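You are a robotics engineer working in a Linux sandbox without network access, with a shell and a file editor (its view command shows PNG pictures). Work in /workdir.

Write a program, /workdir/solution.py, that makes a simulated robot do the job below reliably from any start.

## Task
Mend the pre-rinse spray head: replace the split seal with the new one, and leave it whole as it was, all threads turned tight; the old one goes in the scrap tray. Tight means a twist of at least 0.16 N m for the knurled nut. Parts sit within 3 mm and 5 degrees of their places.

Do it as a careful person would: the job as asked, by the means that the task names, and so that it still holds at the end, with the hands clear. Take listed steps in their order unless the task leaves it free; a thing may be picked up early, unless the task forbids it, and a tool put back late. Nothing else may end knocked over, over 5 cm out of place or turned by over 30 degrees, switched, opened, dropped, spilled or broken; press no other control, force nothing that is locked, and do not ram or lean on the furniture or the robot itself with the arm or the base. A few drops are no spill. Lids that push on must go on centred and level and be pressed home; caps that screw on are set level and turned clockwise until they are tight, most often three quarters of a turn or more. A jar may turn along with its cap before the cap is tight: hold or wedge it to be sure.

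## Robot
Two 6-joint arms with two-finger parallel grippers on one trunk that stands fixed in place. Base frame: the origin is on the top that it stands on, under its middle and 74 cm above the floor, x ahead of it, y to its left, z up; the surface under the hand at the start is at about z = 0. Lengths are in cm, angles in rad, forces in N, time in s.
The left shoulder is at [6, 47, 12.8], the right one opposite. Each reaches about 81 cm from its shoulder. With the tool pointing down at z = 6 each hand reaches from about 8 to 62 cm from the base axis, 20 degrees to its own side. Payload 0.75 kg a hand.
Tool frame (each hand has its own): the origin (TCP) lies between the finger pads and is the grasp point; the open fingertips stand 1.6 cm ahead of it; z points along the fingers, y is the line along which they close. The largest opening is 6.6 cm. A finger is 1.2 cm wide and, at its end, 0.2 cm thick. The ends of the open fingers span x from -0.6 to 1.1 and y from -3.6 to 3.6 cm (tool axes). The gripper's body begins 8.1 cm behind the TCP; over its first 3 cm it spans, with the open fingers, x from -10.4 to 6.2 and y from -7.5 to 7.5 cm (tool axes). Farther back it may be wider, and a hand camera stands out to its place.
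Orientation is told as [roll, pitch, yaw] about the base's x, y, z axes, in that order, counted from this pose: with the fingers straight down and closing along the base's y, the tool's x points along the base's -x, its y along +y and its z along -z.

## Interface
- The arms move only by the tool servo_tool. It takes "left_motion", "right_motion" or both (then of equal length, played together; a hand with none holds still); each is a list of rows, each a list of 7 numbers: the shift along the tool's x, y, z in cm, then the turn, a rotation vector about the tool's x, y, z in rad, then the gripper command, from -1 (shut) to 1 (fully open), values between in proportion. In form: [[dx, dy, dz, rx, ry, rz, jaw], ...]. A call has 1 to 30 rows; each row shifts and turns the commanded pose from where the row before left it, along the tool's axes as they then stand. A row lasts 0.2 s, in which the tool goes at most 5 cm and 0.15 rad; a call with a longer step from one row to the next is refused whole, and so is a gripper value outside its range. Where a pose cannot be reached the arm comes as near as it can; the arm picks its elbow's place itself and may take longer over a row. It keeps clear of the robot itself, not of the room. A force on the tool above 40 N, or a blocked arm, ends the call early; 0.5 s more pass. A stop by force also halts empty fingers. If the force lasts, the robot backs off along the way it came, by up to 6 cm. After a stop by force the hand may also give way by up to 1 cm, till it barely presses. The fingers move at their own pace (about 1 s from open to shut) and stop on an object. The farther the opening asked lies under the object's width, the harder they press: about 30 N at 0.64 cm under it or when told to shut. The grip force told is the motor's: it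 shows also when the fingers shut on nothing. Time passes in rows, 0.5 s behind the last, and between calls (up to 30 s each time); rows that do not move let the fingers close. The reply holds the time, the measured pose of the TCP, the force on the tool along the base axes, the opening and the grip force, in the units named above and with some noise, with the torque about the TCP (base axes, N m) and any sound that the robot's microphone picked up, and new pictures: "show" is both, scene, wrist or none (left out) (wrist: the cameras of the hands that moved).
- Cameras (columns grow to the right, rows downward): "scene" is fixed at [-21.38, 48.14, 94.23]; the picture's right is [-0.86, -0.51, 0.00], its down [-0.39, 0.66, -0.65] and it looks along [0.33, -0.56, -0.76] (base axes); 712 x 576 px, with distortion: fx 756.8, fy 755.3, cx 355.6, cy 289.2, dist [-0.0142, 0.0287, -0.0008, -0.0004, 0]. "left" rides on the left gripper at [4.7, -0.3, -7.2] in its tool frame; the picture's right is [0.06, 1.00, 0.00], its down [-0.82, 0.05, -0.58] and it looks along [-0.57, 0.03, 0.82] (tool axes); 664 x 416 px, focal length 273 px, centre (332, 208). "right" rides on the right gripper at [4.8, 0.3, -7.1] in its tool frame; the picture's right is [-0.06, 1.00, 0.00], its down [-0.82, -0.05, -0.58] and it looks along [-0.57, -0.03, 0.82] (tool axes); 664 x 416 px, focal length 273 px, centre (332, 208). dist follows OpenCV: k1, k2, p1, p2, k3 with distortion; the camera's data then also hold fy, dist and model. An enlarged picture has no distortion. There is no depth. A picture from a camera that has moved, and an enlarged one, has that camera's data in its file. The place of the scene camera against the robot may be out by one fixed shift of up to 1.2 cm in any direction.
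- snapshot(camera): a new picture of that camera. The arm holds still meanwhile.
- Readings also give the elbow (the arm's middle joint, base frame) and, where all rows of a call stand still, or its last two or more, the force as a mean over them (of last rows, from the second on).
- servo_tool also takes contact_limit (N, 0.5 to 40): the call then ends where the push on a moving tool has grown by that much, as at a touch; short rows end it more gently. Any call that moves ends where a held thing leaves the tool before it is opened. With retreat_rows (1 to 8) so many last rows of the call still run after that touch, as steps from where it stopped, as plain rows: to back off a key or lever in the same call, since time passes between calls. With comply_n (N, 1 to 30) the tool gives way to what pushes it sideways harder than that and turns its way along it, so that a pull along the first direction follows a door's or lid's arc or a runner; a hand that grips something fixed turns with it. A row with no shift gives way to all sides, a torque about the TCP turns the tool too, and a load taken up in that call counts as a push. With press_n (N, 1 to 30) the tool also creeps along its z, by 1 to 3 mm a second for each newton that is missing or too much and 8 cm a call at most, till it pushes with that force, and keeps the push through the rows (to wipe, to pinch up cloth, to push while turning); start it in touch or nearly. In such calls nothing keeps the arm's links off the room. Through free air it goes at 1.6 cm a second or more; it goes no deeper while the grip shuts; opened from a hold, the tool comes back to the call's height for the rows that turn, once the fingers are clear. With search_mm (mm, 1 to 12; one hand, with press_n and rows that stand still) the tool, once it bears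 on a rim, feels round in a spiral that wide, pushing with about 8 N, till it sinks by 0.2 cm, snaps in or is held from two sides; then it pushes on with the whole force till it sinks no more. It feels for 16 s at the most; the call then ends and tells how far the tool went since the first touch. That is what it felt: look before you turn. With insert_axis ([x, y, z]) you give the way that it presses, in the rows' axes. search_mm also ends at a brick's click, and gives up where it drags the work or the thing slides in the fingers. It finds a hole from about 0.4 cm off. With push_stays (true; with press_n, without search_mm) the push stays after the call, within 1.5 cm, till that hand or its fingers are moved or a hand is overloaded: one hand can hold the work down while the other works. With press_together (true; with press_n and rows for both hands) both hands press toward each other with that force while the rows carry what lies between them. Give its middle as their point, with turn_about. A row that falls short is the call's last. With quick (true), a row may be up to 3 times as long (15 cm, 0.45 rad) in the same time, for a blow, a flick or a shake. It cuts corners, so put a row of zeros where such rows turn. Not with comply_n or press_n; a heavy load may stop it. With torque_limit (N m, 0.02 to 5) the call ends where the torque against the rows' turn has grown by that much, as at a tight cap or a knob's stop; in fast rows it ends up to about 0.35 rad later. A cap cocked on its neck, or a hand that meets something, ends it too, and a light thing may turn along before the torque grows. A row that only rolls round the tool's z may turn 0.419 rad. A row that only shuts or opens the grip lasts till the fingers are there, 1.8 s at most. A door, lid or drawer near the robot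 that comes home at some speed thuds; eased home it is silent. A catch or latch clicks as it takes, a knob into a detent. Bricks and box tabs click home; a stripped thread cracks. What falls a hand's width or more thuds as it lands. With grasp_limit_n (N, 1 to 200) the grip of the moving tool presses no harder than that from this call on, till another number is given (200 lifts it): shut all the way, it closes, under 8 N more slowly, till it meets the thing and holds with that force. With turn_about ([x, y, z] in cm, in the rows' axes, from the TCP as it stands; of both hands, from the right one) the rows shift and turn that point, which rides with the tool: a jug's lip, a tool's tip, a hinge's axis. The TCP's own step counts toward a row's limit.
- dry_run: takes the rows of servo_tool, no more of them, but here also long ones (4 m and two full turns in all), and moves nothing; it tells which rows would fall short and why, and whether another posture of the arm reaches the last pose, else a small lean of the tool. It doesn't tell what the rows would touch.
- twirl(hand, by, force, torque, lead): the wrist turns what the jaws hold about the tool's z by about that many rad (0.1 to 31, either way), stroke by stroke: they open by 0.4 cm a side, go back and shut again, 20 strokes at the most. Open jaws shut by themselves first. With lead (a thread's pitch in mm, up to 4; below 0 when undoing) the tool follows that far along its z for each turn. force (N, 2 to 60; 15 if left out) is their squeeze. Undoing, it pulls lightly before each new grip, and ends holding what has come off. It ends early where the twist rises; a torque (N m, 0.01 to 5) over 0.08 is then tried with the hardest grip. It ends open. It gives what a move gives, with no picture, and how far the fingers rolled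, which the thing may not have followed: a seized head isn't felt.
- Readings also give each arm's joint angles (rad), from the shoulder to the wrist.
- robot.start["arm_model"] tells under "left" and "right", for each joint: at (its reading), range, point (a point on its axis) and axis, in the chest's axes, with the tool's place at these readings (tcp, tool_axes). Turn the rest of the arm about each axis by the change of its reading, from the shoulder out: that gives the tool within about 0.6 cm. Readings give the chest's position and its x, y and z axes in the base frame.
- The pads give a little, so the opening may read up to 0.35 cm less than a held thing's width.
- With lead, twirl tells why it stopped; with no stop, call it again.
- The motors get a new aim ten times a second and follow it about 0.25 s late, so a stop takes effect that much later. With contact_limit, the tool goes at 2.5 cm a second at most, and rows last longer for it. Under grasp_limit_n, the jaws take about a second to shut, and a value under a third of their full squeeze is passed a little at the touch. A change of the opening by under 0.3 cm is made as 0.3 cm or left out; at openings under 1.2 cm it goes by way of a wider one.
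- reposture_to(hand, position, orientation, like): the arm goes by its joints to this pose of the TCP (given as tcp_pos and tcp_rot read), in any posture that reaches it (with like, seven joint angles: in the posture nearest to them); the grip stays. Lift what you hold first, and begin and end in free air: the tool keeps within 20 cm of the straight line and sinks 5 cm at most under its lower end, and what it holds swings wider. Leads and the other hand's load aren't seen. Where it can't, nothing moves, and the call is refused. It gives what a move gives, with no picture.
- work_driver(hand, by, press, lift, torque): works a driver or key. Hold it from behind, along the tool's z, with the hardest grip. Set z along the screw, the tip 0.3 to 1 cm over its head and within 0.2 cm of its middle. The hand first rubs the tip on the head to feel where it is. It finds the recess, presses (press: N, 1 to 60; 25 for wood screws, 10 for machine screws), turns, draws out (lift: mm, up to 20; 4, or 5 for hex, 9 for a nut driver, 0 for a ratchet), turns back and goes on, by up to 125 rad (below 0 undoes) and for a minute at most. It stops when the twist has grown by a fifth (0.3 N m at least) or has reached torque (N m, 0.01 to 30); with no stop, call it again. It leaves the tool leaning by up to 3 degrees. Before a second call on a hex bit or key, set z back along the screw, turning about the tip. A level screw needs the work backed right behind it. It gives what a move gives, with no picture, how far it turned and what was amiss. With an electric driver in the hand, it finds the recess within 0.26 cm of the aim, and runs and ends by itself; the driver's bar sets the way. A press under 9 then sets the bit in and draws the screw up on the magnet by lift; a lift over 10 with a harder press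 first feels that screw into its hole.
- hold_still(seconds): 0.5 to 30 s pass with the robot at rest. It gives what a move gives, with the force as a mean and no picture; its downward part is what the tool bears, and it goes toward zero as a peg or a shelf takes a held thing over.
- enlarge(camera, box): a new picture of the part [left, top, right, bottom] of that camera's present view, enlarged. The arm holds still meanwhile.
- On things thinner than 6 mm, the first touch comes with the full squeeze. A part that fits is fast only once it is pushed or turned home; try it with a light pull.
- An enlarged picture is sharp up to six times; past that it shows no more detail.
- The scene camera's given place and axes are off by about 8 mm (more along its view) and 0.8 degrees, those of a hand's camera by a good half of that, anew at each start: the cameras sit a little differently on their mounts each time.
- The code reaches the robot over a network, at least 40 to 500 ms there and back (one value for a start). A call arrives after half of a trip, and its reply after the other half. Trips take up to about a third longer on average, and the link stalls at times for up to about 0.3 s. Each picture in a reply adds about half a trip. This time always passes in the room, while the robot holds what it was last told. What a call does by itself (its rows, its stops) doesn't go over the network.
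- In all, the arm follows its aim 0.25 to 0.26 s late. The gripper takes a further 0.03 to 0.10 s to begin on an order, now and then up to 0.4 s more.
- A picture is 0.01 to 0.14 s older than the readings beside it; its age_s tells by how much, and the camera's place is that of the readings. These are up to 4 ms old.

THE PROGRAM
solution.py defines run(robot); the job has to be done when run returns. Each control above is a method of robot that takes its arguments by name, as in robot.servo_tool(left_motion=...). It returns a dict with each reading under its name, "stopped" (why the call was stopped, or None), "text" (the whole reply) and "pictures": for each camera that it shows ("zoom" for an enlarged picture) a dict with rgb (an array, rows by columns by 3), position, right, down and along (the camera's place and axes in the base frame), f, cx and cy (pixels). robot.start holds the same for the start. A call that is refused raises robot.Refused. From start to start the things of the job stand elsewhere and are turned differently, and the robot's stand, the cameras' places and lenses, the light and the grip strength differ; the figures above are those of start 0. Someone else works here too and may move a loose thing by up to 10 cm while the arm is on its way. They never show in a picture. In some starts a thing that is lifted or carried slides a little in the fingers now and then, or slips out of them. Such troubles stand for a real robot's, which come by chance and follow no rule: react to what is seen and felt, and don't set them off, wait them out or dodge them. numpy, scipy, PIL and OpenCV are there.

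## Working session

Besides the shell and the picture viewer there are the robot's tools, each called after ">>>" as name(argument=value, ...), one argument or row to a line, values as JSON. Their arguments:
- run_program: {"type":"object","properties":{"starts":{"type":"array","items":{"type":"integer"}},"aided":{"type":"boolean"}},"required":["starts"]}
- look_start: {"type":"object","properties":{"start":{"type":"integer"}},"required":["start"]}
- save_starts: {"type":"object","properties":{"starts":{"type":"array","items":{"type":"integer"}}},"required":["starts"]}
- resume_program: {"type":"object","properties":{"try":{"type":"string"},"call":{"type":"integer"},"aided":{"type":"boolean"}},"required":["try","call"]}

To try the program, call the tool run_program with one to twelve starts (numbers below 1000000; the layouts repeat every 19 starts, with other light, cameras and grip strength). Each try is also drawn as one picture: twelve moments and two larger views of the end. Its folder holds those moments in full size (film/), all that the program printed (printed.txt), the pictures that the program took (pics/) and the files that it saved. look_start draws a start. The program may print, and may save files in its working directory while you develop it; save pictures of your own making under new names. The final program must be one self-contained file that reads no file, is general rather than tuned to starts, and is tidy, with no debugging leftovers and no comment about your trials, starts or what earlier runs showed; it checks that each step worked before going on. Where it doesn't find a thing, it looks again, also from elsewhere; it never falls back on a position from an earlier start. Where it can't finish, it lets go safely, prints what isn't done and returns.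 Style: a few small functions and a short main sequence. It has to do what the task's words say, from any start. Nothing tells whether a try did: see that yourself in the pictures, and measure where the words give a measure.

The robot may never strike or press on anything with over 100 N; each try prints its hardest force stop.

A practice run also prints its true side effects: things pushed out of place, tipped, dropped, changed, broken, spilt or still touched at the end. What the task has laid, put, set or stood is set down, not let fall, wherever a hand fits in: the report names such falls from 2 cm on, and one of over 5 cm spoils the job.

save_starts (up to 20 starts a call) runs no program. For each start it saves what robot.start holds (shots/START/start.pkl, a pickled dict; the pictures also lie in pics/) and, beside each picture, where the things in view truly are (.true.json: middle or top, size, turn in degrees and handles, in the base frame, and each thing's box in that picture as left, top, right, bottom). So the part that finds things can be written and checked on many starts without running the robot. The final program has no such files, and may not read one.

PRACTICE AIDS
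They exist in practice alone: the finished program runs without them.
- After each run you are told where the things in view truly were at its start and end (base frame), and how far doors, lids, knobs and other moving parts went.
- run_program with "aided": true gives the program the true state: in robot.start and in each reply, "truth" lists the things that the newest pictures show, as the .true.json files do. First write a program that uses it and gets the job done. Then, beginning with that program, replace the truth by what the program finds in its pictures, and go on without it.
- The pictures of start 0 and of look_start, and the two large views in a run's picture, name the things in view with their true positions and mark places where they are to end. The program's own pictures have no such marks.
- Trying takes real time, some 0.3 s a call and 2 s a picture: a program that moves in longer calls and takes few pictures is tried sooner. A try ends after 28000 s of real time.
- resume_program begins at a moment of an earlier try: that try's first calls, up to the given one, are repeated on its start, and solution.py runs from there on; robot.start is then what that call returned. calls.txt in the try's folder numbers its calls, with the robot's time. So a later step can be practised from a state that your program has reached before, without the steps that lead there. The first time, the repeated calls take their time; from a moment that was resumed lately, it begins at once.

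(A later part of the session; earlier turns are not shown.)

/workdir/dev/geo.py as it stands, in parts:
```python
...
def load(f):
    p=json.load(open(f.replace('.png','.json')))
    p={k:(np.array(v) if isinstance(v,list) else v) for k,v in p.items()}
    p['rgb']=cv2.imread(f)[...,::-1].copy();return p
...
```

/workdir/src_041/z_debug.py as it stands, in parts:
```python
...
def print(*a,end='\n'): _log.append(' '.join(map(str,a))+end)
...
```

```bash
cd /workdir && cat src/d_bench.py; cat src/z_debug.py; cat dev/k1.py; cat dev/inj.py
```

```text
# ---------------------------------------------------------------- the work
class Bench:
    def __init__(self, robot):
        self.robot, self.head, self.tray = robot, Head(), Tray()
        self.sounds = []    # the bumper ring pops as it comes off and snaps as it goes home
        self.arms = [Arm(robot, side, self.sounds) for side in ("left", "right")]
        self.parts = self.nut, self.ring, self.face, self.old, self.new = (
            #    name, colour, radius, bore, height, seat, entry, grip height
            Nut("knurled nut", "brass", 1.27, 0.47, 2.1, 8.9, STUD_TOP, 0.6),
            Bumper("bumper ring", "blue", 2.88, 1.94, 3.36, 6.07, 8.9, 1.45),
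            Face("spray face", "dark", 2.33, 0.53, 1.0, 7.9, STUD_TOP, 0.4),
            Seal("split seal", "umber", 1.8, 1.21, 0.9, 7.0, 7.8, 0.33),
            Seal("new seal", "red", 1.8, 1.21, 0.9, 7.0, 7.8, 0.33))
        self.fixed = [(np.eye(4), 0, 0, 4.6, 6), (np.eye(4), 0, 0, 3.5, 99)]
        self.fixed += [(level(arm.shoulder, 0), 0, 0, 11, 99) for arm in self.arms]
        self.overview, self.taken = None, []

    # ------------------------------------------------------------ finding things
    def survey(self):
        """Find the spray head, the tray and the new seal."""
        for arm in self.arms:
            arm.park()
            if not any(arm.calibrate() or arm.move(shifted(arm.pose, (-3, 0, -2))) for _ in range(3)):
                print(f"The {arm.side} camera's place is taken as given.")
        self.overview = Picture(self.robot.snapshot(camera="scene")["pictures"]["scene"])
        self.search(self.head, lambda view: view.find_head(self.head, self.ring, MIDDLE, 26))
        for arm in sorted(self.arms, key=lambda each: -each.stretch(hover(self.head.pose[:3, 3]))):
            for height in (20, TRAVEL):
                self.over_head(self.use(arm), height)
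        for part in (self.nut, self.ring, self.face, self.old):
            part.pose = self.head.pose @ frame(UP * part.seat)
        for thing in (self.tray, self.new):
            self.search(thing, lambda view: self.spot(view, thing, MIDDLE, 34))

    def spot(self, picture, thing, place, half):
        """Find a loose thing near a place, in any way that it can lie. Against other things it may lie tilted."""
        def possible(pose):
            refuted = sum(apart(pose, miss) < 2 for miss in thing.misses) > 2
            return not refuted and (place[2] > 5 or not crowding(pose[None, :3, 3], solid, 0.4))

        def spread(pose):
            if thing is not self.tray and crowding(level(pose[:3, 3], 0)[None, :3, 3], around, thing.radius):
                return 0.6, 0.25
            return (0.3, 0.015) if pose[2, 2] > 0.9 else (0.05, 0.03)

        loose = [block for part in self.loose(thing) for block in part.blocks()] * (thing is not self.tray)
        solid = self.fixed + self.head.blocks()[1:] + loose
        around = solid + self.head.blocks()[:1] + (self.tray.blocks()[1:] if self.tray.pose is not None else [])
        guesses = picture.guesses(thing, frame(place), half, thing.rests)
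        return picture.choose(thing, [each for each in guesses if possible(each[1])], spread)

    def search(self, thing, finder):
        """Look for a thing: in the overview if it is new to us, and then through the hands' cameras."""
        def view_from(lookout):
            arm = self.use(self.nearest(lookout))
            arm.travel(arm.toward(lookout))
            return arm.look()

        last = level(MIDDLE, 0) if thing.pose is None else thing.pose
        lookouts = [hover((x, y), 22, yaw) for x in (16, 27) for y in (-24, -8, 8, 24) for yaw in (-1.2, 0, 1.2)]
        lookouts.sort(key=lambda pose: apart(pose @ frame((-5, 0, 0)), last))
        for lookout in [None] * (thing.pose is None) + lookouts:
            pose = finder(self.overview if lookout is None else view_from(lookout))
            if pose is not None and self.nearest(pose).stretch(hover(pose[:3, 3])) < REACH + 5:
                thing.pose = pose
                return
        raise GiveUp(f"the {thing.name} is nowhere to be seen")

    def register(self, arm):
        """Measure the hand's true pose against the vice; gives the picture."""
        picture, head = arm.look(), self.head
        seen, match = picture.fit(head.outline, head.pose, (0.5, 0.5, 0.02, 0.04))
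        if match < 0.75:
            guesses = [head.pose] + [pose for _, pose in picture.guesses(head, head.pose, 7)[:2]]
            fits = [picture.fit(head.outline, guess, (2, 2, 0.06, 0.06), WIDE) for guess in guesses]
            seen, match = max([(seen, match)] + fits, key=lambda each: each[1])
        if match < 0.5:
            raise Retry("the vice isn't plain to see")
        arm.correct(head.pose @ inv(seen))
        picture.pose = arm.pose @ arm.mount
        return picture

    def over_head(self, arm, height=TRAVEL):
        arm.travel(arm.toward(self.head.pose @ hover((PAD, 0), height)))
        return self.register(arm)

    def at_head(self, opening):
        """Bring the nearer hand close over the head."""
        arm = self.use(self.nearest(self.head.pose))
        arm.rise()
        arm.open_to(opening)
        self.over_head(arm)
        self.over_head(arm, 14)
        return arm

    def sight(self, arm, thing, half):
        """Measure a loose thing near its last place; tells if it is there."""
        seen = self.spot(arm.look(), thing, thing.foot() * (1, 1, thing.foot()[2] > 0.4), half)
        if seen is None:
            thing.misses = thing.misses + [thing.pose]
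        else:
            thing.pose = seen
        return seen is not None

    def follow(self, arm, thing):
        """Measure a thing on the bench; if it has gone, search for it."""
        if not self.sight(arm, thing, 13):
            self.search(thing, lambda view: self.spot(view, thing, thing.foot() * (1, 1, 0), 22))
            raise Retry(f"the {thing.name} wasn't where it was last seen")

    def see_fitted(self, picture, part):
        """Measure a part on the head; tells if it is there. The split seal doesn't show there and is felt for."""
        seat = self.head.pose @ frame(UP * (part.seat + part.play / 2))
        seen = seat if part is self.old else picture.find(part, seat, 0.4, 0.3, 0.03)
        if seen is None:
            seen = self.spot(picture, part, self.head.pose[:3, 3] + UP * 9.2, 2.5)
        if seen is not None:
            part.pose = seen
        return seen is not None

    def find(self, arm, part):
        """Go and look at a part where it was last, or where it will have fallen; if it isn't there, search."""
        arm.rise()
        arm.open_to(part.opening)
        if part.pose[2, 3] > 5 and apart(part.pose, self.head.pose) < 9:
            self.over_head(arm)
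            if self.see_fitted(self.over_head(arm, 14), part):
                return
        if part.foot()[2] > 1.5:
            part.pose = level(part.middle(), 0)
        arm.travel(backed(part.grasp(*self.best_grasp(arm, part)), TRAVEL))
        self.follow(arm, part)
        if self.where(part) is self.tray:
            self.follow(arm, self.tray)

    # ------------------------------------------------------------ planning
    def nearest(self, pose):
        return min(self.arms, key=lambda arm: norm(pose[:3, 3] - arm.shoulder))

    def use(self, arm):
        """Clear the bench for one arm."""
        for other in self.arms:
            if other is not arm and apart(other.pose, other.rest) > 3:
                other.park()
        return arm

    def best_arm(self, part, goal):
        """The arm that reaches the part, and if can be its goal too, with the least stretch."""
        def cost(arm):
            here, there = (arm.stretch(hover(thing.pose[:3, 3])) for thing in (part, goal or part))
            return max(here - REACH, 0), max(here, there)
        return min(self.arms, key=cost)

    def loose(self, without):
        return [part for part in self.parts if part is not without and part.pose is not None and part.pose[2, 3] < 5]

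    def blocks(self, without):
        things = [self.head, self.tray] + self.loose(without)
        return self.fixed + self.taken + [block for thing in things for block in thing.blocks()]

    def fitted(self, part):
        return apart(part.pose, self.head.pose) < 1 and part.pose[2, 3] > 5 and tilt_of(part.pose) < 0.5

    def where(self, part):
        """The head or the tray if the part is in its place there, None if it lies on the bench, else the part."""
        x, y, _ = np.abs(apply(inv(self.tray.pose), part.middle()))
        if part.pose[2, 3] < 5:
            return self.tray if x < 6 and y < 4.5 else None
        miss = gap(self.head.pose @ frame(UP * part.seat), part.pose)
        seated = norm(miss[:2]) < 0.27 and miss[2] < 0.3 + part.play and tilt_of(part.pose) < 0.08
        return self.head if seated else part

    def best_grasp(self, arm, part):
        """The yaw and lean that keep the hand clear of other things and do most to right a tumbled part."""
        if self.fitted(part):
            return heading(self.head.pose), 0.0
        yaws = (heading(part.pose) + np.arange(12) * np.pi / 12 + np.pi / 2) % np.pi - np.pi / 2
        choices = [(yaw, lean) for yaw in yaws for lean in np.linspace(-LEAN, LEAN, 9)]
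        poses = [part.grasp(*choice) for choice in choices]
        held, hand = [inv(pose) @ part.pose for pose in poses], hand_points(part.opening)
        lean, across = np.abs([(slant(each), each[1, 2]) for each in held]).T
        cost = crowding(np.array([apply(pose, hand) for pose in poses]), self.blocks(part), 1.5)
        cost += 1.2 * lean + 3 * np.maximum(lean - LEAN, 0) + 8 * across + 0.15 * np.abs(choices)[:, 0]
        cost += [100 * (not (arm.reaches(pose) and arm.reaches(shifted(pose, UP * (TRAVEL - pose[2, 3]))))) for pose in poses]
        return choices[cost.argmin()]

    def free_place(self, arm, arms):
        """A bare place near the head that these arms reach, and a yaw with room for the hand to lean either way."""
        lean, choices = np.clip(slant(arm.held), -LEAN, LEAN), []
        places = square(self.head.pose[:3, 3], 27, 1.5).reshape(-1, 3)
        places = np.array([place for place in places if all(each.reaches(hover(place), 2) for each in arms)])
        way = places - self.head.pose[:3, 3]
        cost = 0.05 * (norm(way, axis=1) + np.abs(places[:, 0] - MIDDLE[0]) + 4 * np.maximum(way[:, 0] - 8, 0))
        cost -= 3 * self.overview.bare(places[:, None] + square((3, 0, 0), 6, 2).reshape(-1, 3), MIDDLE).mean(axis=1)
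        for yaw in (0, -0.7, 0.7, -1.4, 1.4) if abs(lean) > ASKEW else (0,):
            tools = [hover((0, 0), 1 + TIP, yaw, side * lean) @ frame((-PAD, 0, 0)) for side in (-1, 1)]
            shape = np.vstack([apply(tool, hand_points(6.6)) for tool in tools] + [arm.load.hull(), UP])
            missed = [sum(not arm.reaches(shifted(tool, place + UP * z)) for tool in tools for z in (0, TRAVEL - 1 - TIP))
                      for place in places]
            total = cost + crowding(places[:, None] + shape, self.blocks(arm.load), 2.5) + 20 * np.array(missed)
            choices.append((total.min(), places[total.argmin()], yaw))
        return min(choices, key=lambda each: each[0])[1:]

    # ------------------------------------------------------------ moving parts
    def bring(self, part, goal=None):
        """Put a part on the head, in the tray or, with no goal, on the bench, and see that it is there."""
        for _ in range(10):
            arm = self.use(next((arm for arm in self.arms if arm.load), self.best_arm(part, goal)))
            if not arm.load:
                self.find(arm, part)
                if self.where(part) is goal:
                    return
                if self.best_arm(part, goal) is not arm:
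                    continue
                self.pick(arm, part)
            if goal is None or not arm.reaches(hover(goal.pose[:3, 3])):
                self.lay_down(arm, part, self.arms if goal else [arm])
            elif goal is self.tray:
                self.put_in_tray(arm, part)
            elif abs(slant(arm.held)) > ASKEW:
                self.lay_down(arm, part, [arm])
            else:
                self.fit_on(arm, part)
        raise GiveUp(f"the {part.name} won't stay in its place")

    def pick(self, arm, part):
        fitted, choice = self.fitted(part), self.best_grasp(arm, part)
        if self.where(part) is self.head:
            part.pose = self.head.pose @ frame(UP * (part.pose[2, 3] if part.play else part.seat))
        clear = UP * (part.top() + TIP + 0.6 - part.grasp(*choice)[2, 3])
        for above in (clear,) if fitted else (clear + UP * 3, clear):
            arm.travel(shifted(part.grasp(*choice), above))
            arm.settle(shifted(part.grasp(*choice), above), 0.15, 0.3)
            if fitted:
                self.register(arm)
            elif not self.sight(arm, part, 2):
                raise Retry(f"the {part.name} is no longer under the hand")
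        grasp = part.grasp(*choice)
        arm.settle(shifted(grasp, clear), height=0.3)
        if arm.creep(grasp, step=0.35):
            arm.move(shifted(arm.pose, UP * 0.2), wrist=False)
        elif arm.pose[2, 3] < grasp[2, 3] - 0.1:
            arm.move(grasp, wrist=False)
        try:
            arm.take(part, fitted)
        except Retry:
            if part is self.old and part.moved:
                part.pose[2, 3] = 0
            raise
        self.lift(arm, part, fitted)

    def lift(self, arm, part, fitted):
        if not fitted:
            arm.move(arm.pose @ frame(-UP * 2.5), pace=1.2)
            arm.rise()
        elif arm.creep(shifted(arm.pose, UP * (STUD_TOP + 0.8 - part.pose[2, 3])), step=0.6):
            arm.open_to(part.opening)
            if part is self.nut:
                self.unscrew(4)
            raise Retry(f"the {part.name} is stuck on the stud")

    def set_down(self, arm, part, place, yaw=0.0):
        """Lower the part till it rests on a place, and let go."""
        target = arm.laying_at(place, yaw)
        arm.travel(shifted(target, UP * 3))
        arm.settle(shifted(target, UP * 1.2), 0.3, 0.3, 0.03)
        arm.creep(target, beyond=0.15)
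        self.release(arm, part)

    def release(self, arm, part):
        """Ease off, so that no fingertip drags as it opens, let go and draw the fingers clear."""
        around = arm.pose
        arm.move(shifted(around, UP * 0.12), wrist=False)
        arm.open_to(part.opening)
        arm.move(shifted(around, UP * (part.top() + TIP + 1 - around[2, 3])), wrist=False, pace=1)

    def lay_down(self, arm, part, arms):
        place, yaw = self.free_place(arm, arms)
        arm.travel(hover(place, yaw=yaw))
        picture, points = arm.look(), square(place, part.radius + 1, 0.5)
        if (picture.bare(points, place) | (picture.read(picture.free, picture.project(points), 0) == 0)).mean() < 0.93:
            self.taken.append((level(place, 0), 0, 0, 2, 1))
            raise Retry(f"the place for the {part.name} isn't free")
        self.set_down(arm, part, place, yaw)

    def put_in_tray(self, arm, part):
        for height in (TRAVEL, TRAVEL, 10):
            arm.travel(hover(self.tray.foot(), height))
            self.follow(arm, self.tray)
        self.set_down(arm, part, self.tray.foot() + UP * self.tray.floor)

    def fit_on(self, arm, part):
        """Line the part up with the stud, lower it to its seat and let go. Where it catches, feel for the way."""
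        def at(height):
            return arm.carrying_to(self.head.pose @ frame(UP * height))

        def caught():
            return arm.pose[2, 3] - at(part.seat + part.play)[2, 3] > 0.35

        arm.travel(self.head.pose @ hover((PAD, 0)))
        arm.look()
        if abs(slant(arm.held)) > ASKEW:
            raise Retry(f"the {part.name} sits askew in the fingers")
        for height in sorted({STUD_TOP + 0.8, part.entry + 0.8}, reverse=True):
            arm.settle(at(height), 0.15, 0.3)
            arm.look()
        arm.settle(at(part.entry + 0.6), 0.05, 0.3)
        arm.creep(at(part.seat + part.play), beyond=0.6)
        for width in (3, 5):
            if caught():
                arm.press(8, search_mm=width)
        if caught():
            arm.move(at(STUD_TOP + 1), wrist=False, pace=0.6)
            raise Retry(f"the {part.name} caught above its seat")
        self.release(arm, part)

    def press_ring(self):
        """Press on the bumper ring's rim with the fingertips till it snaps home."""
        ring = self.ring
        self.bring(ring, self.head)
        arm, rim = self.at_head(ring.radius + ring.bore - 0.3), hover((PAD, 0), ring.seat + ring.height + TIP)
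        for above in (1.0, 0.5):
            arm.settle(shifted(self.head.pose @ rim, UP * above), 0.06, 0.15)
        for force in (6, 14, 22, 27, 30):
            if not self.snapped():
                arm.press(force)
        arm.send([0, 0, 5, 0, 0, 0], pace=1)
        if not self.snapped():
            raise Retry("the ring didn't snap home")

    def snapped(self):
        return self.sounds[-1:] == ["snap"]

    # ------------------------------------------------------------ the nut
    def take_nut(self, arm, yaw):
        """Grip the nut's drum with the hand turned to this yaw; tells how far the nut stands above its seat."""
        nut = self.nut
        arm.open_to(nut.opening)
        arm.roll(heading(inv(self.head.pose) @ arm.pose) - yaw + 1e-6, pace=0.4)
        if not self.see_fitted(self.register(arm), nut):
            raise Retry("the nut isn't to be seen on the stud")
        target = self.head.pose @ hover((0, 0), nut.pose[2, 3] + nut.collar + TIP + 0.2, yaw) @ frame((-0.1, 0, 0))
        arm.settle(target, 0.08, 0.2, 0.04, 6)
        arm.shut_on(nut, nut.least)
        return nut.pose[2, 3] - nut.seat

    def unscrew(self, strokes=16):
        """Turn the nut out of its thread; lifting it shows whether that was enough."""
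        arm = self.at_head(self.nut.opening)
        for _ in range(strokes):
            self.take_nut(arm, -STROKE / 2)
            arm.roll(-STROKE)
        arm.open_to(self.nut.opening)
        arm.roll(STROKE / 2)

    def tighten(self):
        """Run the nut down in long strokes till it meets the face, then turn it on till it is tight."""
        self.bring(self.nut, self.head)
        arm, friction = self.at_head(self.nut.opening), []
        for _ in range(30):
            rise = self.take_nut(arm, STROKE / 2)
            if arm.roll(STROKE, torque_limit=0.12) > STROKE - 0.2 or rise > 0.25:
                friction.append(arm.twist())
            elif self.snug(arm, TWIST + np.clip(np.median(friction or [0.1]), 0.03, 0.2)):
                return arm.open_to(self.nut.opening)
        raise GiveUp("the nut doesn't come tight")

    def snug(self, arm, needed):
        """Turn the nut on in small steps; tells if two readings running showed the twist that is needed."""
        self.take_nut(arm, STROKE / 4)
        twists = [0.0]
        while len(twists) < 25 and min(twists[-2:]) < needed:
            arm.roll(0.06)
            twists.append(arm.twist())
        return min(twists[-2:]) >= needed

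    # ------------------------------------------------------------ finishing
    def check(self):
        """See that the split seal still lies in the tray and that the head is whole."""
        self.bring(self.old, self.tray)
        picture = self.register(self.at_head(6.6))
        for part in (self.ring, self.nut):
            if not self.see_fitted(picture, part) or part.pose[2, 3] > part.seat + 0.3:
                raise Retry(f"the {part.name} doesn't show in its place")
        if not self.snapped():
            self.press_ring()

    def clear(self):
        """Lay down whatever is still held and take the hands away."""
        for arm in self.arms:
            for step in ([lambda: arm.load and self.lay_down(arm, arm.load, [arm]), arm.park]):
                with suppress(GiveUp, self.robot.Refused):
                    persist(step)


def persist(step, *things):
    """Take a step, and begin it afresh where it goes amiss."""
    for _ in range(12):
        try:
            return step(*things)
        except Retry as trouble:
            print(f"Again, since {trouble}.")
    raise GiveUp("the same step went amiss again and again")


def run(robot):
    bench = Bench(robot)
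    steps = [("find the things", bench.survey), ("undo the nut", bench.unscrew)]
    steps += [(f"take off the {part.name}", bench.bring, part) for part in (bench.nut, bench.ring, bench.face)]
    steps += [("scrap the split seal", bench.bring, bench.old, bench.tray)]
    steps += [(f"fit the {part.name}", bench.bring, part, bench.head) for part in (bench.new, bench.face)]
    steps += [("fit the bumper ring", bench.press_ring), ("fit and tighten the nut", bench.tighten),
              ("check the work", bench.check)]
    try:
        while steps:
            persist(*steps[0][1:])
            steps.pop(0)
        print("The spray head is mended.")
    except (GiveUp, robot.Refused) as trouble:
        print(f"Stopped, since {trouble}. Not done: {', '.join(step[0] for step in steps)}.")
    bench.clear()


# ======== debug harness (not part of the final program)
np.set_printoptions(precision=2,suppress=True,linewidth=200)
def _deg(v): return np.r_[v[:3],np.degrees(v[3:])].round(2)
_S={'n':0}
def _truth(arm,part):
    for t in arm.reply.get('truth') or []:
        if t['name']==part.name: return t
def _wrap(cls,name,after):
    f=getattr(cls,name)
    def g(self,*a,**k):
        r=f(self,*a,**k);after(self,r,*a,**k);return r
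    setattr(cls,name,g)
def _pre(cls,name,before):
    f=getattr(cls,name)
    def g(self,*a,**k):
        before(self,*a,**k);return f(self,*a,**k)
    setattr(cls,name,g)
def _tr(arm,part):
    t=_truth(arm,part)
    return '' if not t else f" true {t.get('centre')} tilt {t.get('tilt')}"
_fit=Picture.fit
def _fit2(self,*a,**k):
    r=_fit(self,*a,**k);_S['m']=max(r[1],_S['m']) if _S.get('in') else r[1];return r
Picture.fit=_fit2
_pre(Picture,'choose',lambda *a,**k:_S.update({'m':0,'in':1}))
_wrap(Picture,'choose',lambda *a,**k:_S.update({'in':0}))
def _T(): return f"[{_S['n']} {_S['t']:.0f}s]"
_wrap(Arm,'calibrate',lambda s,r:print(' calib',s.side,round(_S['m'],2),s.mount[:3,3]))
_pre(Bench,'register',lambda *a:_S.update(ms=[]))
_wrap(Picture,'fit',lambda s,r,*a,**k:_S.setdefault('ms',[]).append(r[1]) if getattr(a[0],'__self__',None).__class__ is Head else None)
_wrap(Bench,'register',lambda s,r,a:_S.get('quiet') or print('   reg',round(max(_S['ms']),2),'err',_deg(a.slope@a.offsets),'z',a.pose[2,3].round(1)))
_wrap(Bench,'sight',lambda s,r,a,t,h:print('   sight',t.name,r,round(_S['m'],2),t.foot(),'tilt',np.degrees(tilt_of(t.pose)).round(1),np.degrees(heading(t.pose)).round(),'z',a.pose[2,3].round(1),_tr(a,t)))
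_wrap(Bench,'see_fitted',lambda s,r,p,t:_S.get('quiet') or print('   fitted',t.name,r,round(_S['m'],2),_deg(gap(s.head.pose@frame(UP*t.seat),t.pose))))
def _ml(a,r,p):
    print('   held',a.load.name,round(_S['m'],2),a.held[:3,3],np.degrees(a.held[:2,2]),'w',a.width,'bel',apply(a.pose@a.held,UP*a.load.height/2),_tr(a,a.load))
_wrap(Arm,'measure_load',_ml)
_wrap(Arm,'creep',lambda a,r,t,**k:print('   creep',r,_deg(gap(t,a.pose))[:3],'F',a.reply[a.side+'_force']))
_wrap(Arm,'shut_on',lambda a,r,p,l:_S.get('quiet') or print('   shut',a.width,a.reply[a.side+'_grasp_force']))
_wrap(Bench,'survey',lambda s,r:print('survey',_T(),s.head.pose[:2,3],np.degrees(heading(s.head.pose)).round(1),'tray',s.tray.pose[:2,3],'seal',s.new.pose[:2,3]))
_wrap(Bench,'best_grasp',lambda s,r,a,p:np.abs(r).max()>0.1 and print('   grasp',np.round(r,2)))
_wrap(Bench,'free_place',lambda s,r,p,a:print('   place',*r))
for _n in('pick','lay_down','put_in_tray','fit_on','find'):
    _pre(Bench,_n,lambda s,a,p,*x,_n=_n:print(' ',_n,a.side,p.name,_T()))
_pre(Bench,'take_nut',lambda s,*a:_S.update(quiet=1))
def _tn(s,r,a,y):
    _S['quiet']=0;t=_truth(a,s.nut);print(f'({r:.2f}',end=') ')
_wrap(Bench,'take_nut',_tn)
_wrap(Arm,'twist',lambda a,r:(_S.update(tw=r),print(f'{r:.2f}',end=' ')))
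_wrap(Arm,'press',lambda a,r,f,**k:print('   press',f,k,a.pose[:3,3],a.reply[a.side+'_force'],a.reply['stopped']))
_wrap(Bench,'tighten',lambda s,r:print('\n tight',round(_S['tw'],2),_T()))
import builtins as _b, atexit
_log=[]
def print(*a,end='\n'): _log.append(' '.join(map(str,a))+end)
_run=run
def run(robot):
    try: _run(robot)
    finally:
        txt=''.join(_log);open('log.txt','w').write(txt)
        keep=[l[:80] for l in re.sub('(Again|Stopped), s','\n\\1, s',txt).split('\n') if l.startswith(('The ','Again','Stopped'))]
        _b.print('\n'.join([k for i,k in enumerate(keep) if k not in keep[:i]][-6:]))
import pickle as _pk
class _Proxy:
    def __init__(s,r): s._r=r;s.start=r.start;s.Refused=r.Refused
    def __getattr__(s,k):
        f=getattr(s._r,k)
        def g(**a):
            _S['n']+=1;r=f(**a);_S['t']=r.get('clock',0);_S['truth']=r.get('truth')
            for sd in('left','right'):
                if sd+'_motion' in a:
                    m=np.array(a[sd+'_motion']);_H.append(f"     {_T()} {sd} {len(m)} rows {m[:,:6].sum(0)} jaw {m[-1,6]:.2f} -> {r[sd+'_tcp_pos']} F {r[sd+'_force']} w {r[sd+'_grip_width']} {(r['stopped'] or '')[:70]}")
            if r.get('stopped') and not {'torque_limit','search_mm'}&a.keys(): print('\n'.join(['   STOP']+_H[-5:]))
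            snd=[r['heard']] if 'heard' in r else [l for l in r['text'].split('\n') if 'heard' in l.lower()]
            if snd: print('   SOUND',_T(),snd)
            return r
        return g
_states={};_H=[]
def _dump(b,*a):
    _states[_S['n']]=_pk.dumps(dict(poses=[t.pose for t in (b.head,b.tray,*b.parts)],taken=b.taken,
      arms=[{k:(v.name if k=='load' and v else {x:y for x,y in v.items() if x!='pictures'} if k=='reply' else v) for k,v in vars(m).items() if k!='robot'} for m in b.arms]))
    _S['ov']=vars(b.overview)
for _n in('pick','lay_down','put_in_tray','fit_on','find','unscrew','tighten'): _pre(Bench,_n,_dump)
def restore(robot,folder,n):
    st,ov,start=_pk.load(open(f'/workdir/runs/{folder}/states.pkl','rb'));d=_pk.loads(st[n])
    now=robot.start;robot.start=start;b=Bench(robot);robot.start=now;_S['n']=n
    for t,p in zip((b.head,b.tray,*b.parts),d['poses']):t.pose=p
    b.taken=d.get('taken',[]);b.overview=Picture.__new__(Picture);vars(b.overview).update(ov)
    for m,v in zip(b.arms,d['arms']):
        vars(m).update(v);m.sounds=b.sounds;m.load=next((p for p in b.parts if p.name==v['load']),None)
    return b
_run2=run
def run(robot):
    global _run
    robot=_Proxy(robot);_S['t']=0
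    if 'trial' in globals():
        try: trial(robot)
        finally: _b.print(''.join(_log))
        return
    try: _run2(robot)
    finally: _pk.dump((_states,_S.get('ov'),dict(robot.start)),open('states.pkl','wb'))

import zlib as _z
_finds=[];_init=Picture.__init__
def _init2(p,d): _init(p,d);p._raw=list(d['position']);p._truth=_S.get('truth')
Picture.__init__=_init2
_pre(Picture,'guesses',lambda p,thing,around,half,*a,**k:_S.update(args=(around,half,bool(a))))
def _keep(p,r,thing,guesses,spread):
    _finds.append(dict(n=_S['n'],name=thing.name,raw=getattr(p,'_raw',None),pose=p.pose,free=_z.compress(p.free.tobytes()),args=_S['args'],
        spread=[spread(g) for _,g in guesses[:1]],
        squash=getattr(thing,'squash',1),result=r,truth=[t for t in getattr(p,'_truth',None) or [] if t['name']==thing.name]))
_wrap(Picture,'choose',_keep)
_run3=run
def run(robot):
    try: _run3(robot)
    finally: _pk.dump(_finds,open('finds.pkl','wb'))
import sys;sys.path.insert(0,'/workdir')
exec(''.join(open(f'/workdir/src/{f}.py').read() for f in('a_geometry','b_pictures','c_arm')))
import pickle,glob
for fn in glob.glob('/workdir/runs/040_start35/states.pkl'):
    st,ov,start=pickle.load(open(fn,'rb'))
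    for n in sorted(st)[-26:]:
        a=pickle.loads(st[n])['arms'][0];pose=a['read']
        x,y,z=apply(pose,(0,0,-FOREHAND))-a['shoulder'];s=norm([x,y,z])
        pitch=np.pi/2-np.arctan2(z,np.hypot(x,y))+np.arccos(s/(2*LIMB))
        w=turn([0,-pitch,0])@turn(-UP*np.arctan2(y,x))@pose[:3,:3]
        if abs(a['reply']['left_joint angles'][4])>0.1: print(n,np.round([np.arctan2(w[1,2],w[0,2]),np.arccos(w[2,2]),np.arctan2(w[2,1],-w[2,0])],2),a['reply']['left_joint angles'][4:])

# ---- practice only: drop the load now and then, to exercise the recovery
_servo=Arm.servo;_inj={}
def _servo2(a,rows,**o):
    if not _inj: _inj.update(rng=np.random.default_rng(int(1000*np.abs(a.robot.start['left_joint angles']).sum()+1e4*np.abs(a.robot.start['left_force']).sum()+100*np.abs(a.robot.start['right_force']).sum())),n=0)
    rows=np.array(rows,float);g=_inj['rng']
    if a.load and not o and _inj['n']<DROPS and len(rows)>=2 and np.abs(rows[:,:3]).sum()>1.5 and g.random()<RATE.get(a.load.name,0.01)*len(rows):
        k=g.integers(0,len(rows));_inj['n']+=1
        rows=np.vstack([rows[:k],[[*rows[k,:6],min((a.width+1.2+1.5*a.load.soft)/3.3-1,1)]]*min(2,len(rows)-k),[[0,0,0,0,0,0,min((a.width+1.2+1.5*a.load.soft)/3.3-1,1)]]*2,[[0,0,0,0,0,0,-1]]*2])
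        print('   INJECT',a.load.name,_T(),a.pose[:3,3])
        a.note(a.robot.servo_tool(**{a.side+'_motion':rows.tolist()}));a.aim=a.read
        rows=[[0,0,0,0,0,0,-1]]*3
    return _servo(a,rows,**o)
Arm.servo=_servo2
DROPS=3;RATE={'knurled nut':0.03,'bumper ring':0.02,'spray face':0.02,'split seal':0.02,'new seal':0.03}
```

```bash
cd /workdir && ls runs | tail -12 && ls runs/041_start35 && grep -n "STOP" -B45 -A12 runs/041_start35/log.txt | cut -c1-190 | tail -120
```

```text
040_start34
040_start35
040_start36
040_start37
040_start38
040_start39
041_start32
041_start33
041_start35
041_start36
041_start40
041_start41
calls.txt
film
film.png
finds.pkl
log.txt
pics
printed.txt
solution.py
states.pkl
104-   held spray face 0.98 [ 0.22 -0.    2.01] [2.41 1.85] w 4.58 bel [19.92  3.39 11.42]  true [22.6, 1.9, 11.5] tilt 1
105-   creep True [-0.    0.03  0.08] F [-5.1, 11.4, 1.9]
106-  find left spray face [416 463s]
107-   reg 0.95 err [-2.74  2.37  0.29 -0.6   4.99 -0.12] z 15.7
108-   reg 0.93 err [-2.74  2.35  0.26 -0.6   4.8   0.02] z 14.3
109-   fitted spray face True 1.0 [-0.06  0.09  0.02 -0.25 -0.41 30.33]
110-  find left bumper ring [423 469s]
111-   sight bumper ring True 1.0 [27.45 18.32 -0.12] tilt 0.8 0.0 z 16.0  true [29.6, 17.0, 1.7] tilt 0
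112-  pick left bumper ring [428 475s]
113-   sight bumper ring True 1.0 [27.44 18.31 -0.06] tilt 0.9 0.0 z 8.4  true [29.6, 17.0, 1.7] tilt 0
114-   sight bumper ring True 1.0 [27.4  18.32 -0.04] tilt 0.8 0.0 z 5.7  true [29.6, 17.0, 1.7] tilt 0
115-   creep False [ 0.01 -0.06 -0.08] F [-5.5, 7.1, -0.2]
116-   shut 2.82 31.9
117-  fit_on left bumper ring [446 494s]
118-   held bumper ring 0.89 [ 0.21 -0.03  2.95] [2.61 0.96] w 2.82 bel [19.94  3.39 14.58]  true [22.7, 2.0, 14.6] tilt 2
119-   held bumper ring 0.86 [ 0.2  -0.04  2.94] [2.62 0.94] w 2.82 bel [19.86  3.37 12.49]  true [22.6, 1.9, 12.5] tilt 1
120-   held bumper ring 0.85 [ 0.2  -0.03  2.95] [2.55 0.98] w 2.82 bel [19.91  3.48 11.42]  true [22.6, 2.0, 11.5] tilt 1
121-   creep True [-0.07 -0.04  0.02] F [-0.8, 3.7, 2.8]
122-  find left bumper ring [489 530s]
123-   reg 0.95 err [-2.72  2.34  0.32 -0.6   4.89 -0.28] z 16.3
124-   reg 0.94 err [-2.7   2.37  0.29 -0.64  4.93  0.06] z 14.0
125-   fitted bumper ring True 0.97 [-0.05  0.07  0.09 -0.53 -0.58 -0.  ]
126-   reg 0.97 err [-2.73  2.35  0.3  -0.55  4.98 -0.25] z 16.0
127-   reg 0.94 err [-2.7   2.34  0.3  -0.51  5.01  0.09] z 14.0
128-   press 6 {} [20.44  3.15 11.24] [2.9, -12.2, 11.7] None
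129-   press 14 {} [20.49  3.15 11.2 ] [0.2, -7.3, 18.7] None
130-   SOUND [511 554s] ['snap']
131-   press 22 {} [20.43  3.15 11.2 ] [-1.6, 0.2, 27.6] None
132-  find left knurled nut [512 555s]
133-   sight knurled nut True 1.0 [21.24 18.5  -0.67] tilt 0.2 0.0 z 16.0  true [23.3, 17.1, 1.1] tilt 0
134-  pick left knurled nut [516 560s]
135-   sight knurled nut True 1.0 [21.24 18.5  -0.33] tilt 0.2 0.0 z 6.6  true [23.3, 17.1, 1.1] tilt 0
136-   sight knurled nut True 0.98 [21.23 18.54 -0.23] tilt 0.3 0.0 z 4.0  true [23.3, 17.1, 1.1] tilt 0
137-   creep False [ 0.02 -0.21 -0.01] F [-6.1, 9.4, 0.3]
138-   shut 2.37 33.5
139-   INJECT knurled nut [528 573s] [21.59 18.17  4.08]
140-Again, since the knurled nut slipped out of the fingers.
141-  find left knurled nut [530 577s]
142-   sight knurled nut True 0.86 [21.49 24.09 -0.06] tilt 178.8 -0.0 z 16.1  true [23.7, 22.7, 1.1] tilt 180
143-  pick left knurled nut [532 580s]
144-   grasp [-1.06  0.68]
145-   sight knurled nut True 0.93 [21.76 24.09 -0.11] tilt 176.6 0.0 z 7.2  true [23.7, 22.7, 1.1] tilt 180
146-   sight knurled nut True 0.86 [21.71 24.08 -0.08] tilt 177.0 0.0 z 4.1  true [23.7, 22.7, 1.1] tilt 180
147-   creep False [ 0.01  0.03 -0.04] F [-6.8, 11.1, 5.8]
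148-   shut 2.34 32.6
149:   STOP
150-     [554 602s] left 1 rows [-0.22 -0.05  0.27 -0.    0.01  0.  ] jaw 0.25 -> [24.75, 21.5, 1.3] F [-2.9, 6.8, 3.2] w 4.16 
151-     [555 603s] left 1 rows [-0.19 -0.05  0.21 -0.    0.01  0.  ] jaw 0.25 -> [24.73, 21.53, 0.97] F [-6.8, 11.1, 5.8] w 4.16 
152-     [556 604s] left 2 rows [0. 0. 0. 0. 0. 0.] jaw -1.00 -> [24.84, 21.56, 0.96] F [-5.6, 12.0, 4.8] w 2.34 
153-     [557 605s] left 3 rows [ 0.05  0.22 -2.49  0.    0.    0.  ] jaw -1.00 -> [25.6, 20.18, 2.69] F [-7.2, 10.9, 1.6] w 2.34 
154-     [558 607s] left 7 rows [ 9.22  1.02 -9.99 -0.   -0.03 -0.  ] jaw -1.00 -> [25.4, 20.35, 10.09] F [0.0, -0.5, 0.6] w 0.0 stopped in row 5 (left hand): the held thing left the tool; t
155-Again, since the knurled nut slipped out of the fingers.
156-  find left knurled nut [559 609s]
157-   sight knurled nut True 0.89 [21.15 21.31 -0.11] tilt 176.9 1.0 z 16.0  true [23.2, 19.9, 1.1] tilt 180
158-  pick left knurled nut [564 616s]
159-   grasp [1.06 0.68]
160-   sight knurled nut True 0.89 [20.89 21.39 -0.09] tilt 177.2 1.0 z 7.3  true [23.2, 19.9, 1.1] tilt 180
161-   sight knurled nut True 0.86 [20.97 21.36 -0.08] tilt 176.4 1.0 z 4.2  true [23.2, 19.9, 1.1] tilt 180
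162-   creep False [ 0.03 -0.04  0.05] F [-3.0, 3.4, 4.2]
163-   shut 2.4 33.1
164-   INJECT knurled nut [582 636s] [21.55 22.08  1.54]
165-Again, since the knurled nut slipped out of the fingers.
166-  find left knurled nut [584 640s]
167-   sight knurled nut True 0.89 [21.13 21.34 -0.09] tilt 178.2 1.0 z 15.9  true [23.2, 19.9, 1.1] tilt 180
168-  pick left knurled nut [590 648s]
169-   grasp [-0.51  0.68]
170-   sight knurled nut True 0.91 [21.05 21.38 -0.03] tilt 178.0 -0.0 z 7.3  true [23.2, 19.9, 1.1] tilt 180
171-   sight knurled nut True 0.82 [21.03 21.34 -0.01] tilt 178.1 0.0 z 4.2  true [23.2, 19.9, 1.1] tilt 180
172-   creep False [-0.03  0.06 -0.08] F [-6.5, 10.6, 2.0]
173-   shut 2.4 32.8
174-  lay_down left knurled nut [618 677s]
175-   place [22.9 19.9  0. ] -0.7
176-   held knurled nut 0.82 [1.14 0.   0.2 ] [-40.08   0.  ] w 2.37 bel [22.44 20.41 14.89]  true [24.7, 19.0, 15.0] tilt 137
177-   creep True [-0.05  0.01  0.  ] F [3.6, -2.0, 0.7]
178-  find left knurled nut [636 702s]
179-   grasp [-0.7   0.68]
180-   sight knurled nut True 0.76 [22.74 19.68 -0.12] tilt 92.6 -41.0 z 17.5  true [24.8, 18.6, 1.3] tilt 90
181-  pick left knurled nut [643 710s]
182-   grasp [-0.71  0.68]
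183-   sight knurled nut True 0.79 [23.02 19.81 -0.06] tilt 91.0 -41.0 z 7.9  true [24.8, 18.6, 1.3] tilt 90
184-   sight knurled nut True 0.71 [22.95 19.77 -0.17] tilt 93.4 -40.0 z 4.7  true [24.8, 18.6, 1.3] tilt 90
185-   creep False [ 0.19 -0.35 -0.02] F [-8.7, 12.5, 3.3]
186-   shut 2.34 32.8
187-  lay_down left knurled nut [693 756s]
188-   place [22.9 19.9  0. ] -0.7
189-   held knurled nut 0.71 [1.83 0.   2.19] [-43.01   0.  ] w 2.34 bel [23.71 20.11 10.36]  true [25.8, 18.8, 10.5] tilt 44
190-   creep False [ 0.04 -0.13 -0.1 ] F [-0.9, 3.2, 1.5]
191-  find left knurled nut [726 795s]
192-   grasp [-0.67  0.17]
193-   sight knurled nut True 0.95 [22.8  20.04 -0.38] tilt 0.1 0.0 z 9.6  true [25.0, 18.8, 1.1] tilt 0
194-  pick left knurled nut [733 805s]
195-   sight knurled nut True 1.0 [22.04 21.45 -0.33] tilt 0.2 0.0 z 7.1  true [24.1, 20.0, 1.1] tilt 0
196:   STOP
197-     [749 822s] left 1 rows [0. 0. 0. 0. 0. 0.] jaw 0.25 -> [25.73, 18.1, 6.93] F [6.0, -8.0, -3.5] w 4.13 
198-     [750 825s] left 5 rows [ 1.45  6.03 -7.07  0.01 -0.   -0.  ] jaw 0.25 -> [23.45, 23.78, 14.14] F [5.8, -9.5, -0.3] w 4.13 
199-     [751 826s] left 2 rows [ 0.01 -2.7  -3.9  -0.07  0.01  0.03] jaw 0.25 -> [22.68, 21.74, 18.34] F [-4.0, 8.7, -4.3] w 4.13 
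200-     [752 827s] left 5 rows [ -4.45 -11.62   8.14   0.01   0.03   0.  ] jaw 0.25 -> [27.75, 10.51, 10.11] F [-4.8, 10.3, -1.8] w 4.13 
201-     [753 829s] left 4 rows [-0.74  3.3  10.09  0.06 -0.01 -0.  ] jaw 0.25 -> [29.17, 12.98, 1.55] F [-3.1, 3.5, -1.6] w 4.13 stopped in row 4 (left hand): the force on the tool passed i
202-Again, since stopped in row 4 (left hand): the force on the tool passed its limit at 40 N (the readings are from after the stop); the commanded pose is now the measured one.
203-  find left knurled nut [753 829s]
204-   sight knurled nut True 1.0 [22.11 21.43 -0.63] tilt 0.1 0.0 z 16.3  true [24.1, 20.0, 1.1] tilt 0
205-  pick left knurled nut [757 834s]
206-   sight knurled nut True 1.0 [22.08 21.48 -0.32] tilt 0.1 0.0 z 6.5  true [24.1, 20.0, 1.1] tilt 0
207-   sight knurled nut True 0.94 [22.08 21.45 -0.22] tilt 0.3 0.0 z 4.0  true [24.1, 20.0, 1.1] tilt 0
208-   creep False [-0.02  0.14 -0.02] F [-5.0, 9.6, 1.4]
```

```bash
cd /workdir && sed -n '690,756p' runs/041_start35/calls.txt | cut -c1-200; python3 - <<'E'
import pickle,numpy as np
st,ov,start=pickle.load(open('/workdir/runs/041_start35/states.pkl','rb'))
for n in sorted(st):
    if 580<n<760:
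        a=pickle.loads(st[n])['arms'][0]
        print(n,a['reply']['left_joint angles'],a['reply']['left_tcp_pos'],a['reply']['left_tcp_rot'],np.round(a['offsets'],3), np.round(a['aim'][:3,3],1))
        print(a['reply']['text'][:300].replace('\n',' | '))
E
```

```text
690 750.9 s servo_tool
691 752.3 s servo_tool
692 753.5 s servo_tool
693 755.6 s servo_tool
694 762.8 s servo_tool
695 764.8 s servo_tool
696 766.0 s servo_tool
697 767.0 s servo_tool
698 768.0 s servo_tool
699 768.7 s servo_tool
700 770.0 s servo_tool
701 771.8 s servo_tool
702 773.1 s servo_tool
703 774.3 s servo_tool
704 775.3 s servo_tool
705 776.3 s servo_tool
706 777.2 s servo_tool
707 778.0 s servo_tool
708 778.8 s servo_tool
709 779.7 s servo_tool
710 780.4 s servo_tool
711 781.2 s servo_tool
712 782.0 s servo_tool
713 782.8 s servo_tool
714 783.6 s servo_tool
715 784.4 s servo_tool
716 785.4 s servo_tool
717 786.2 s servo_tool
718 787.0 s servo_tool
719 787.8 s servo_tool
720 788.6 s servo_tool
721 789.4 s servo_tool
722 790.6 s servo_tool
723 791.4 s servo_tool
724 792.2 s servo_tool
725 793.4 s servo_tool
726 794.6 s servo_tool
727 796.5 s servo_tool
728 797.8 s servo_tool
729 800.0 s servo_tool
730 801.6 s servo_tool
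731 803.0 s servo_tool
732 804.2 s servo_tool
733 805.0 s servo_tool
734 807.5 s servo_tool
735 809.1 s servo_tool
736 810.5 s servo_tool
737 811.6 s servo_tool
738 813.0 s servo_tool
739 814.0 s servo_tool
740 815.0 s servo_tool
741 816.0 s servo_tool
742 817.1 s servo_tool
743 817.8 s servo_tool
744 818.6 s servo_tool
745 819.4 s servo_tool
746 820.2 s servo_tool
747 821.0 s servo_tool
748 821.8 s servo_tool
749 822.5 s servo_tool
750 824.6 s servo_tool
751 825.6 s servo_tool
752 827.2 s servo_tool
753 828.9 s servo_tool
754 831.0 s servo_tool
755 832.4 s servo_tool
756 833.1 s servo_tool
584 [0.571, 0.138, 0.0, 2.306, 0.778, 0.937, 1.054] [23.55, 22.3, 2.32] [0.096, 0.598, 1.065] [ 0.004 -0.015  0.007  0.087  0.026 -0.007 -0.69   2.254 -0.04 ] [23.5 22.3  2.3]
clock: 639.5 | left_tcp_pos: [23.55, 22.3, 2.32] | left_tcp_rot: [0.096, 0.598, 1.065] | left_force: [-0.6, -0.6, -7.7] | left_mean force: [-0.85, -0.45, -7.59] | left_wrist_torque: [-0.07, -0.12, 0.1] | left_grip_width: 0.0 | left_grasp_force: 25.9 | left_joint angles: [0.571, 0.138, 0.0, 2.306, 0.778, 0.937, 1.05
590 [1.011, -0.103, 0.0, 1.929, -0.093, 1.293, 1.004] [24.7, 20.56, 15.8] [0.03, -0.087, -0.032] [ 0.004 -0.015  0.007  0.087  0.026 -0.007 -0.69   2.254 -0.04 ] [24.5 20.5 16.1]
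clock: 648.4 | left_tcp_pos: [24.7, 20.56, 15.8] | left_tcp_rot: [0.03, -0.087, -0.032] | left_force: [1.7, -0.8, -7.6] | left_mean force: [0.86, -0.08, -7.67] | left_wrist_torque: [-0.31, -0.12, -0.01] | left_grip_width: 4.13 | left_grasp_force: 0.0 | left_joint angles: [1.011, -0.103, 0.0, 1.929, -0.093, 1.293, 1
618 [0.881, 0.438, 0.0, 1.393, 0.162, 2.005, 0.389] [25.6, 18.63, 14.62] [0.126, 0.703, -0.461] [ 0.004 -0.015  0.007  0.087  0.026 -0.007 -0.69   2.254 -0.04 ] [25.5 18.6 15.2]
clock: 676.9 | left_tcp_pos: [25.6, 18.63, 14.62] | left_tcp_rot: [0.126, 0.703, -0.461] | left_force: [-1.1, 2.5, -7.9] | left_wrist_torque: [-0.19, -0.28, 0.01] | left_grip_width: 2.4 | left_grasp_force: 32.9 | left_joint angles: [0.881, 0.438, 0.0, 1.393, 0.162, 2.005, 0.389] | left_elbow: [17.49, 33.01, 37.5] | r
636 [1.22, -0.094, 0.0, 2.541, -1.449, 0.3, 1.773] [23.2, 17.18, 5.0] [0.03, -0.71, -0.796] [ 0.004 -0.015  0.007  0.087  0.026 -0.007 -0.69   2.254 -0.04 ] [22.8 17.4  4.7]
clock: 701.7 | left_tcp_pos: [23.2, 17.18, 5.0] | left_tcp_rot: [0.03, -0.71, -0.796] | left_force: [1.9, -9.2, -5.1] | left_wrist_torque: [0.07, -0.13, 0.07] | left_grip_width: 4.19 | left_grasp_force: 0.0 | left_joint angles: [1.22, -0.094, 0.0, 2.541, -1.449, 0.3, 1.773] | left_elbow: [7.1, 44.1, 43.2] | right_tcp
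643 [0.909, 0.784, 0.0, 0.635, 0.098, 2.194, 0.187] [33.02, 9.77, 16.7] [-0.012, 0.478, -0.761] [ 0.004 -0.015  0.007  0.087  0.026 -0.007 -0.69   2.254 -0.04 ] [40.4  8.8 10.8]
clock: 710.3 | left_tcp_pos: [33.02, 9.77, 16.7] | left_tcp_rot: [-0.012, 0.478, -0.761] | left_force: [-9.0, 11.4, -3.7] | left_mean force: [-9.84, 11.77, -3.23] | left_wrist_torque: [-0.01, -0.07, -0.01] | left_grip_width: 4.19 | left_grasp_force: 0.0 | left_joint angles: [0.909, 0.784, 0.0, 0.635, 0.098, 2.194, 
693 [0.871, 0.258, 0.0, 1.749, 0.003, 1.874, 0.168] [23.41, 26.18, 12.83] [0.147, 0.728, -0.648] [ 0.004 -0.015  0.007  0.087  0.026 -0.007 -0.69   2.254 -0.04 ] [28.8 19.9 21.9]
clock: 755.6 | left_tcp_pos: [23.41, 26.18, 12.83] | left_tcp_rot: [0.147, 0.728, -0.648] | left_force: [7.5, -10.6, -2.6] | left_wrist_torque: [-0.31, -0.26, 0.05] | left_grip_width: 2.34 | left_grasp_force: 32.3 | left_joint angles: [0.871, 0.258, 0.0, 1.749, 0.003, 1.874, 0.168] | left_elbow: [14.6, 36.69, 40.31
726 [1.22, -0.122, 0.0, 2.592, -1.548, 0.3, 1.911] [22.77, 18.35, 4.77] [-0.002, -0.719, -0.75] [ 0.004 -0.015  0.007  0.087  0.026 -0.007 -0.69   2.254 -0.04 ] [25.7 18.6 10.6]
clock: 794.6 | left_tcp_pos: [22.77, 18.35, 4.77] | left_tcp_rot: [-0.002, -0.719, -0.75] | left_force: [1.4, -10.5, -4.6] | left_wrist_torque: [0.12, -0.23, 0.19] | left_grip_width: 4.13 | left_grasp_force: 0.1 | left_joint angles: [1.22, -0.122, 0.0, 2.592, -1.548, 0.3, 1.911] | left_elbow: [6.81, 44.89, 43.29] | r
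733 [0.911, 0.195, 0.0, 1.782, -0.017, 1.248, 0.394] [29.26, 17.5, 9.29] [0.047, 0.072, -0.52] [ 0.004 -0.015  0.007  0.087  0.026 -0.007 -0.69   2.254 -0.04 ] [33.7 17.1 12. ]
clock: 805.0 | left_tcp_pos: [29.26, 17.5, 9.29] | left_tcp_rot: [0.047, 0.072, -0.52] | left_force: [8.1, -9.8, -0.6] | left_mean force: [8.93, -10.35, 0.07] | left_wrist_torque: [0.21, 0.29, 0.01] | left_grip_width: 4.13 | left_grasp_force: 0.0 | left_joint angles: [0.911, 0.195, 0.0, 1.782, -0.017, 1.248, 0.394]
753 [1.002, 0.34, 0.0, 1.861, -0.079, 0.878, 1.023] [29.17, 12.98, 1.55] [-0.019, -0.087, -0.026] [ 0.004 -0.015  0.007  0.087  0.026 -0.007 -0.69   2.254 -0.04 ] [29.2 13.   1.6]
clock: 828.9 | left_tcp_pos: [29.17, 12.98, 1.55] | left_tcp_rot: [-0.019, -0.087, -0.026] | left_force: [-3.1, 3.5, -1.6] | left_wrist_torque: [-0.34, -0.08, 0.01] | left_grip_width: 4.13 | left_grasp_force: 0.1 | left_joint angles: [1.002, 0.34, 0.0, 1.861, -0.079, 0.878, 1.023] | left_elbow: [14.41, 33.82, 39.1]
757 [1.016, -0.072, 0.0, 1.881, -0.084, 1.316, 1.018] [24.93, 19.57, 16.17] [0.029, -0.079, -0.019] [ 0.004 -0.015  0.007  0.087  0.026 -0.007 -0.69   2.254 -0.04 ] [24.7 19.7 15.5]
clock: 833.9 | left_tcp_pos: [24.93, 19.57, 16.17] | left_tcp_rot: [0.029, -0.079, -0.019] | left_force: [0.5, -0.5, 3.9] | left_mean force: [1.37, -0.45, 3.62] | left_wrist_torque: [-0.29, -0.09, -0.04] | left_grip_width: 4.13 | left_grasp_force: 0.1 | left_joint angles: [1.016, -0.072, 0.0, 1.881, -0.084, 1.316, 
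```

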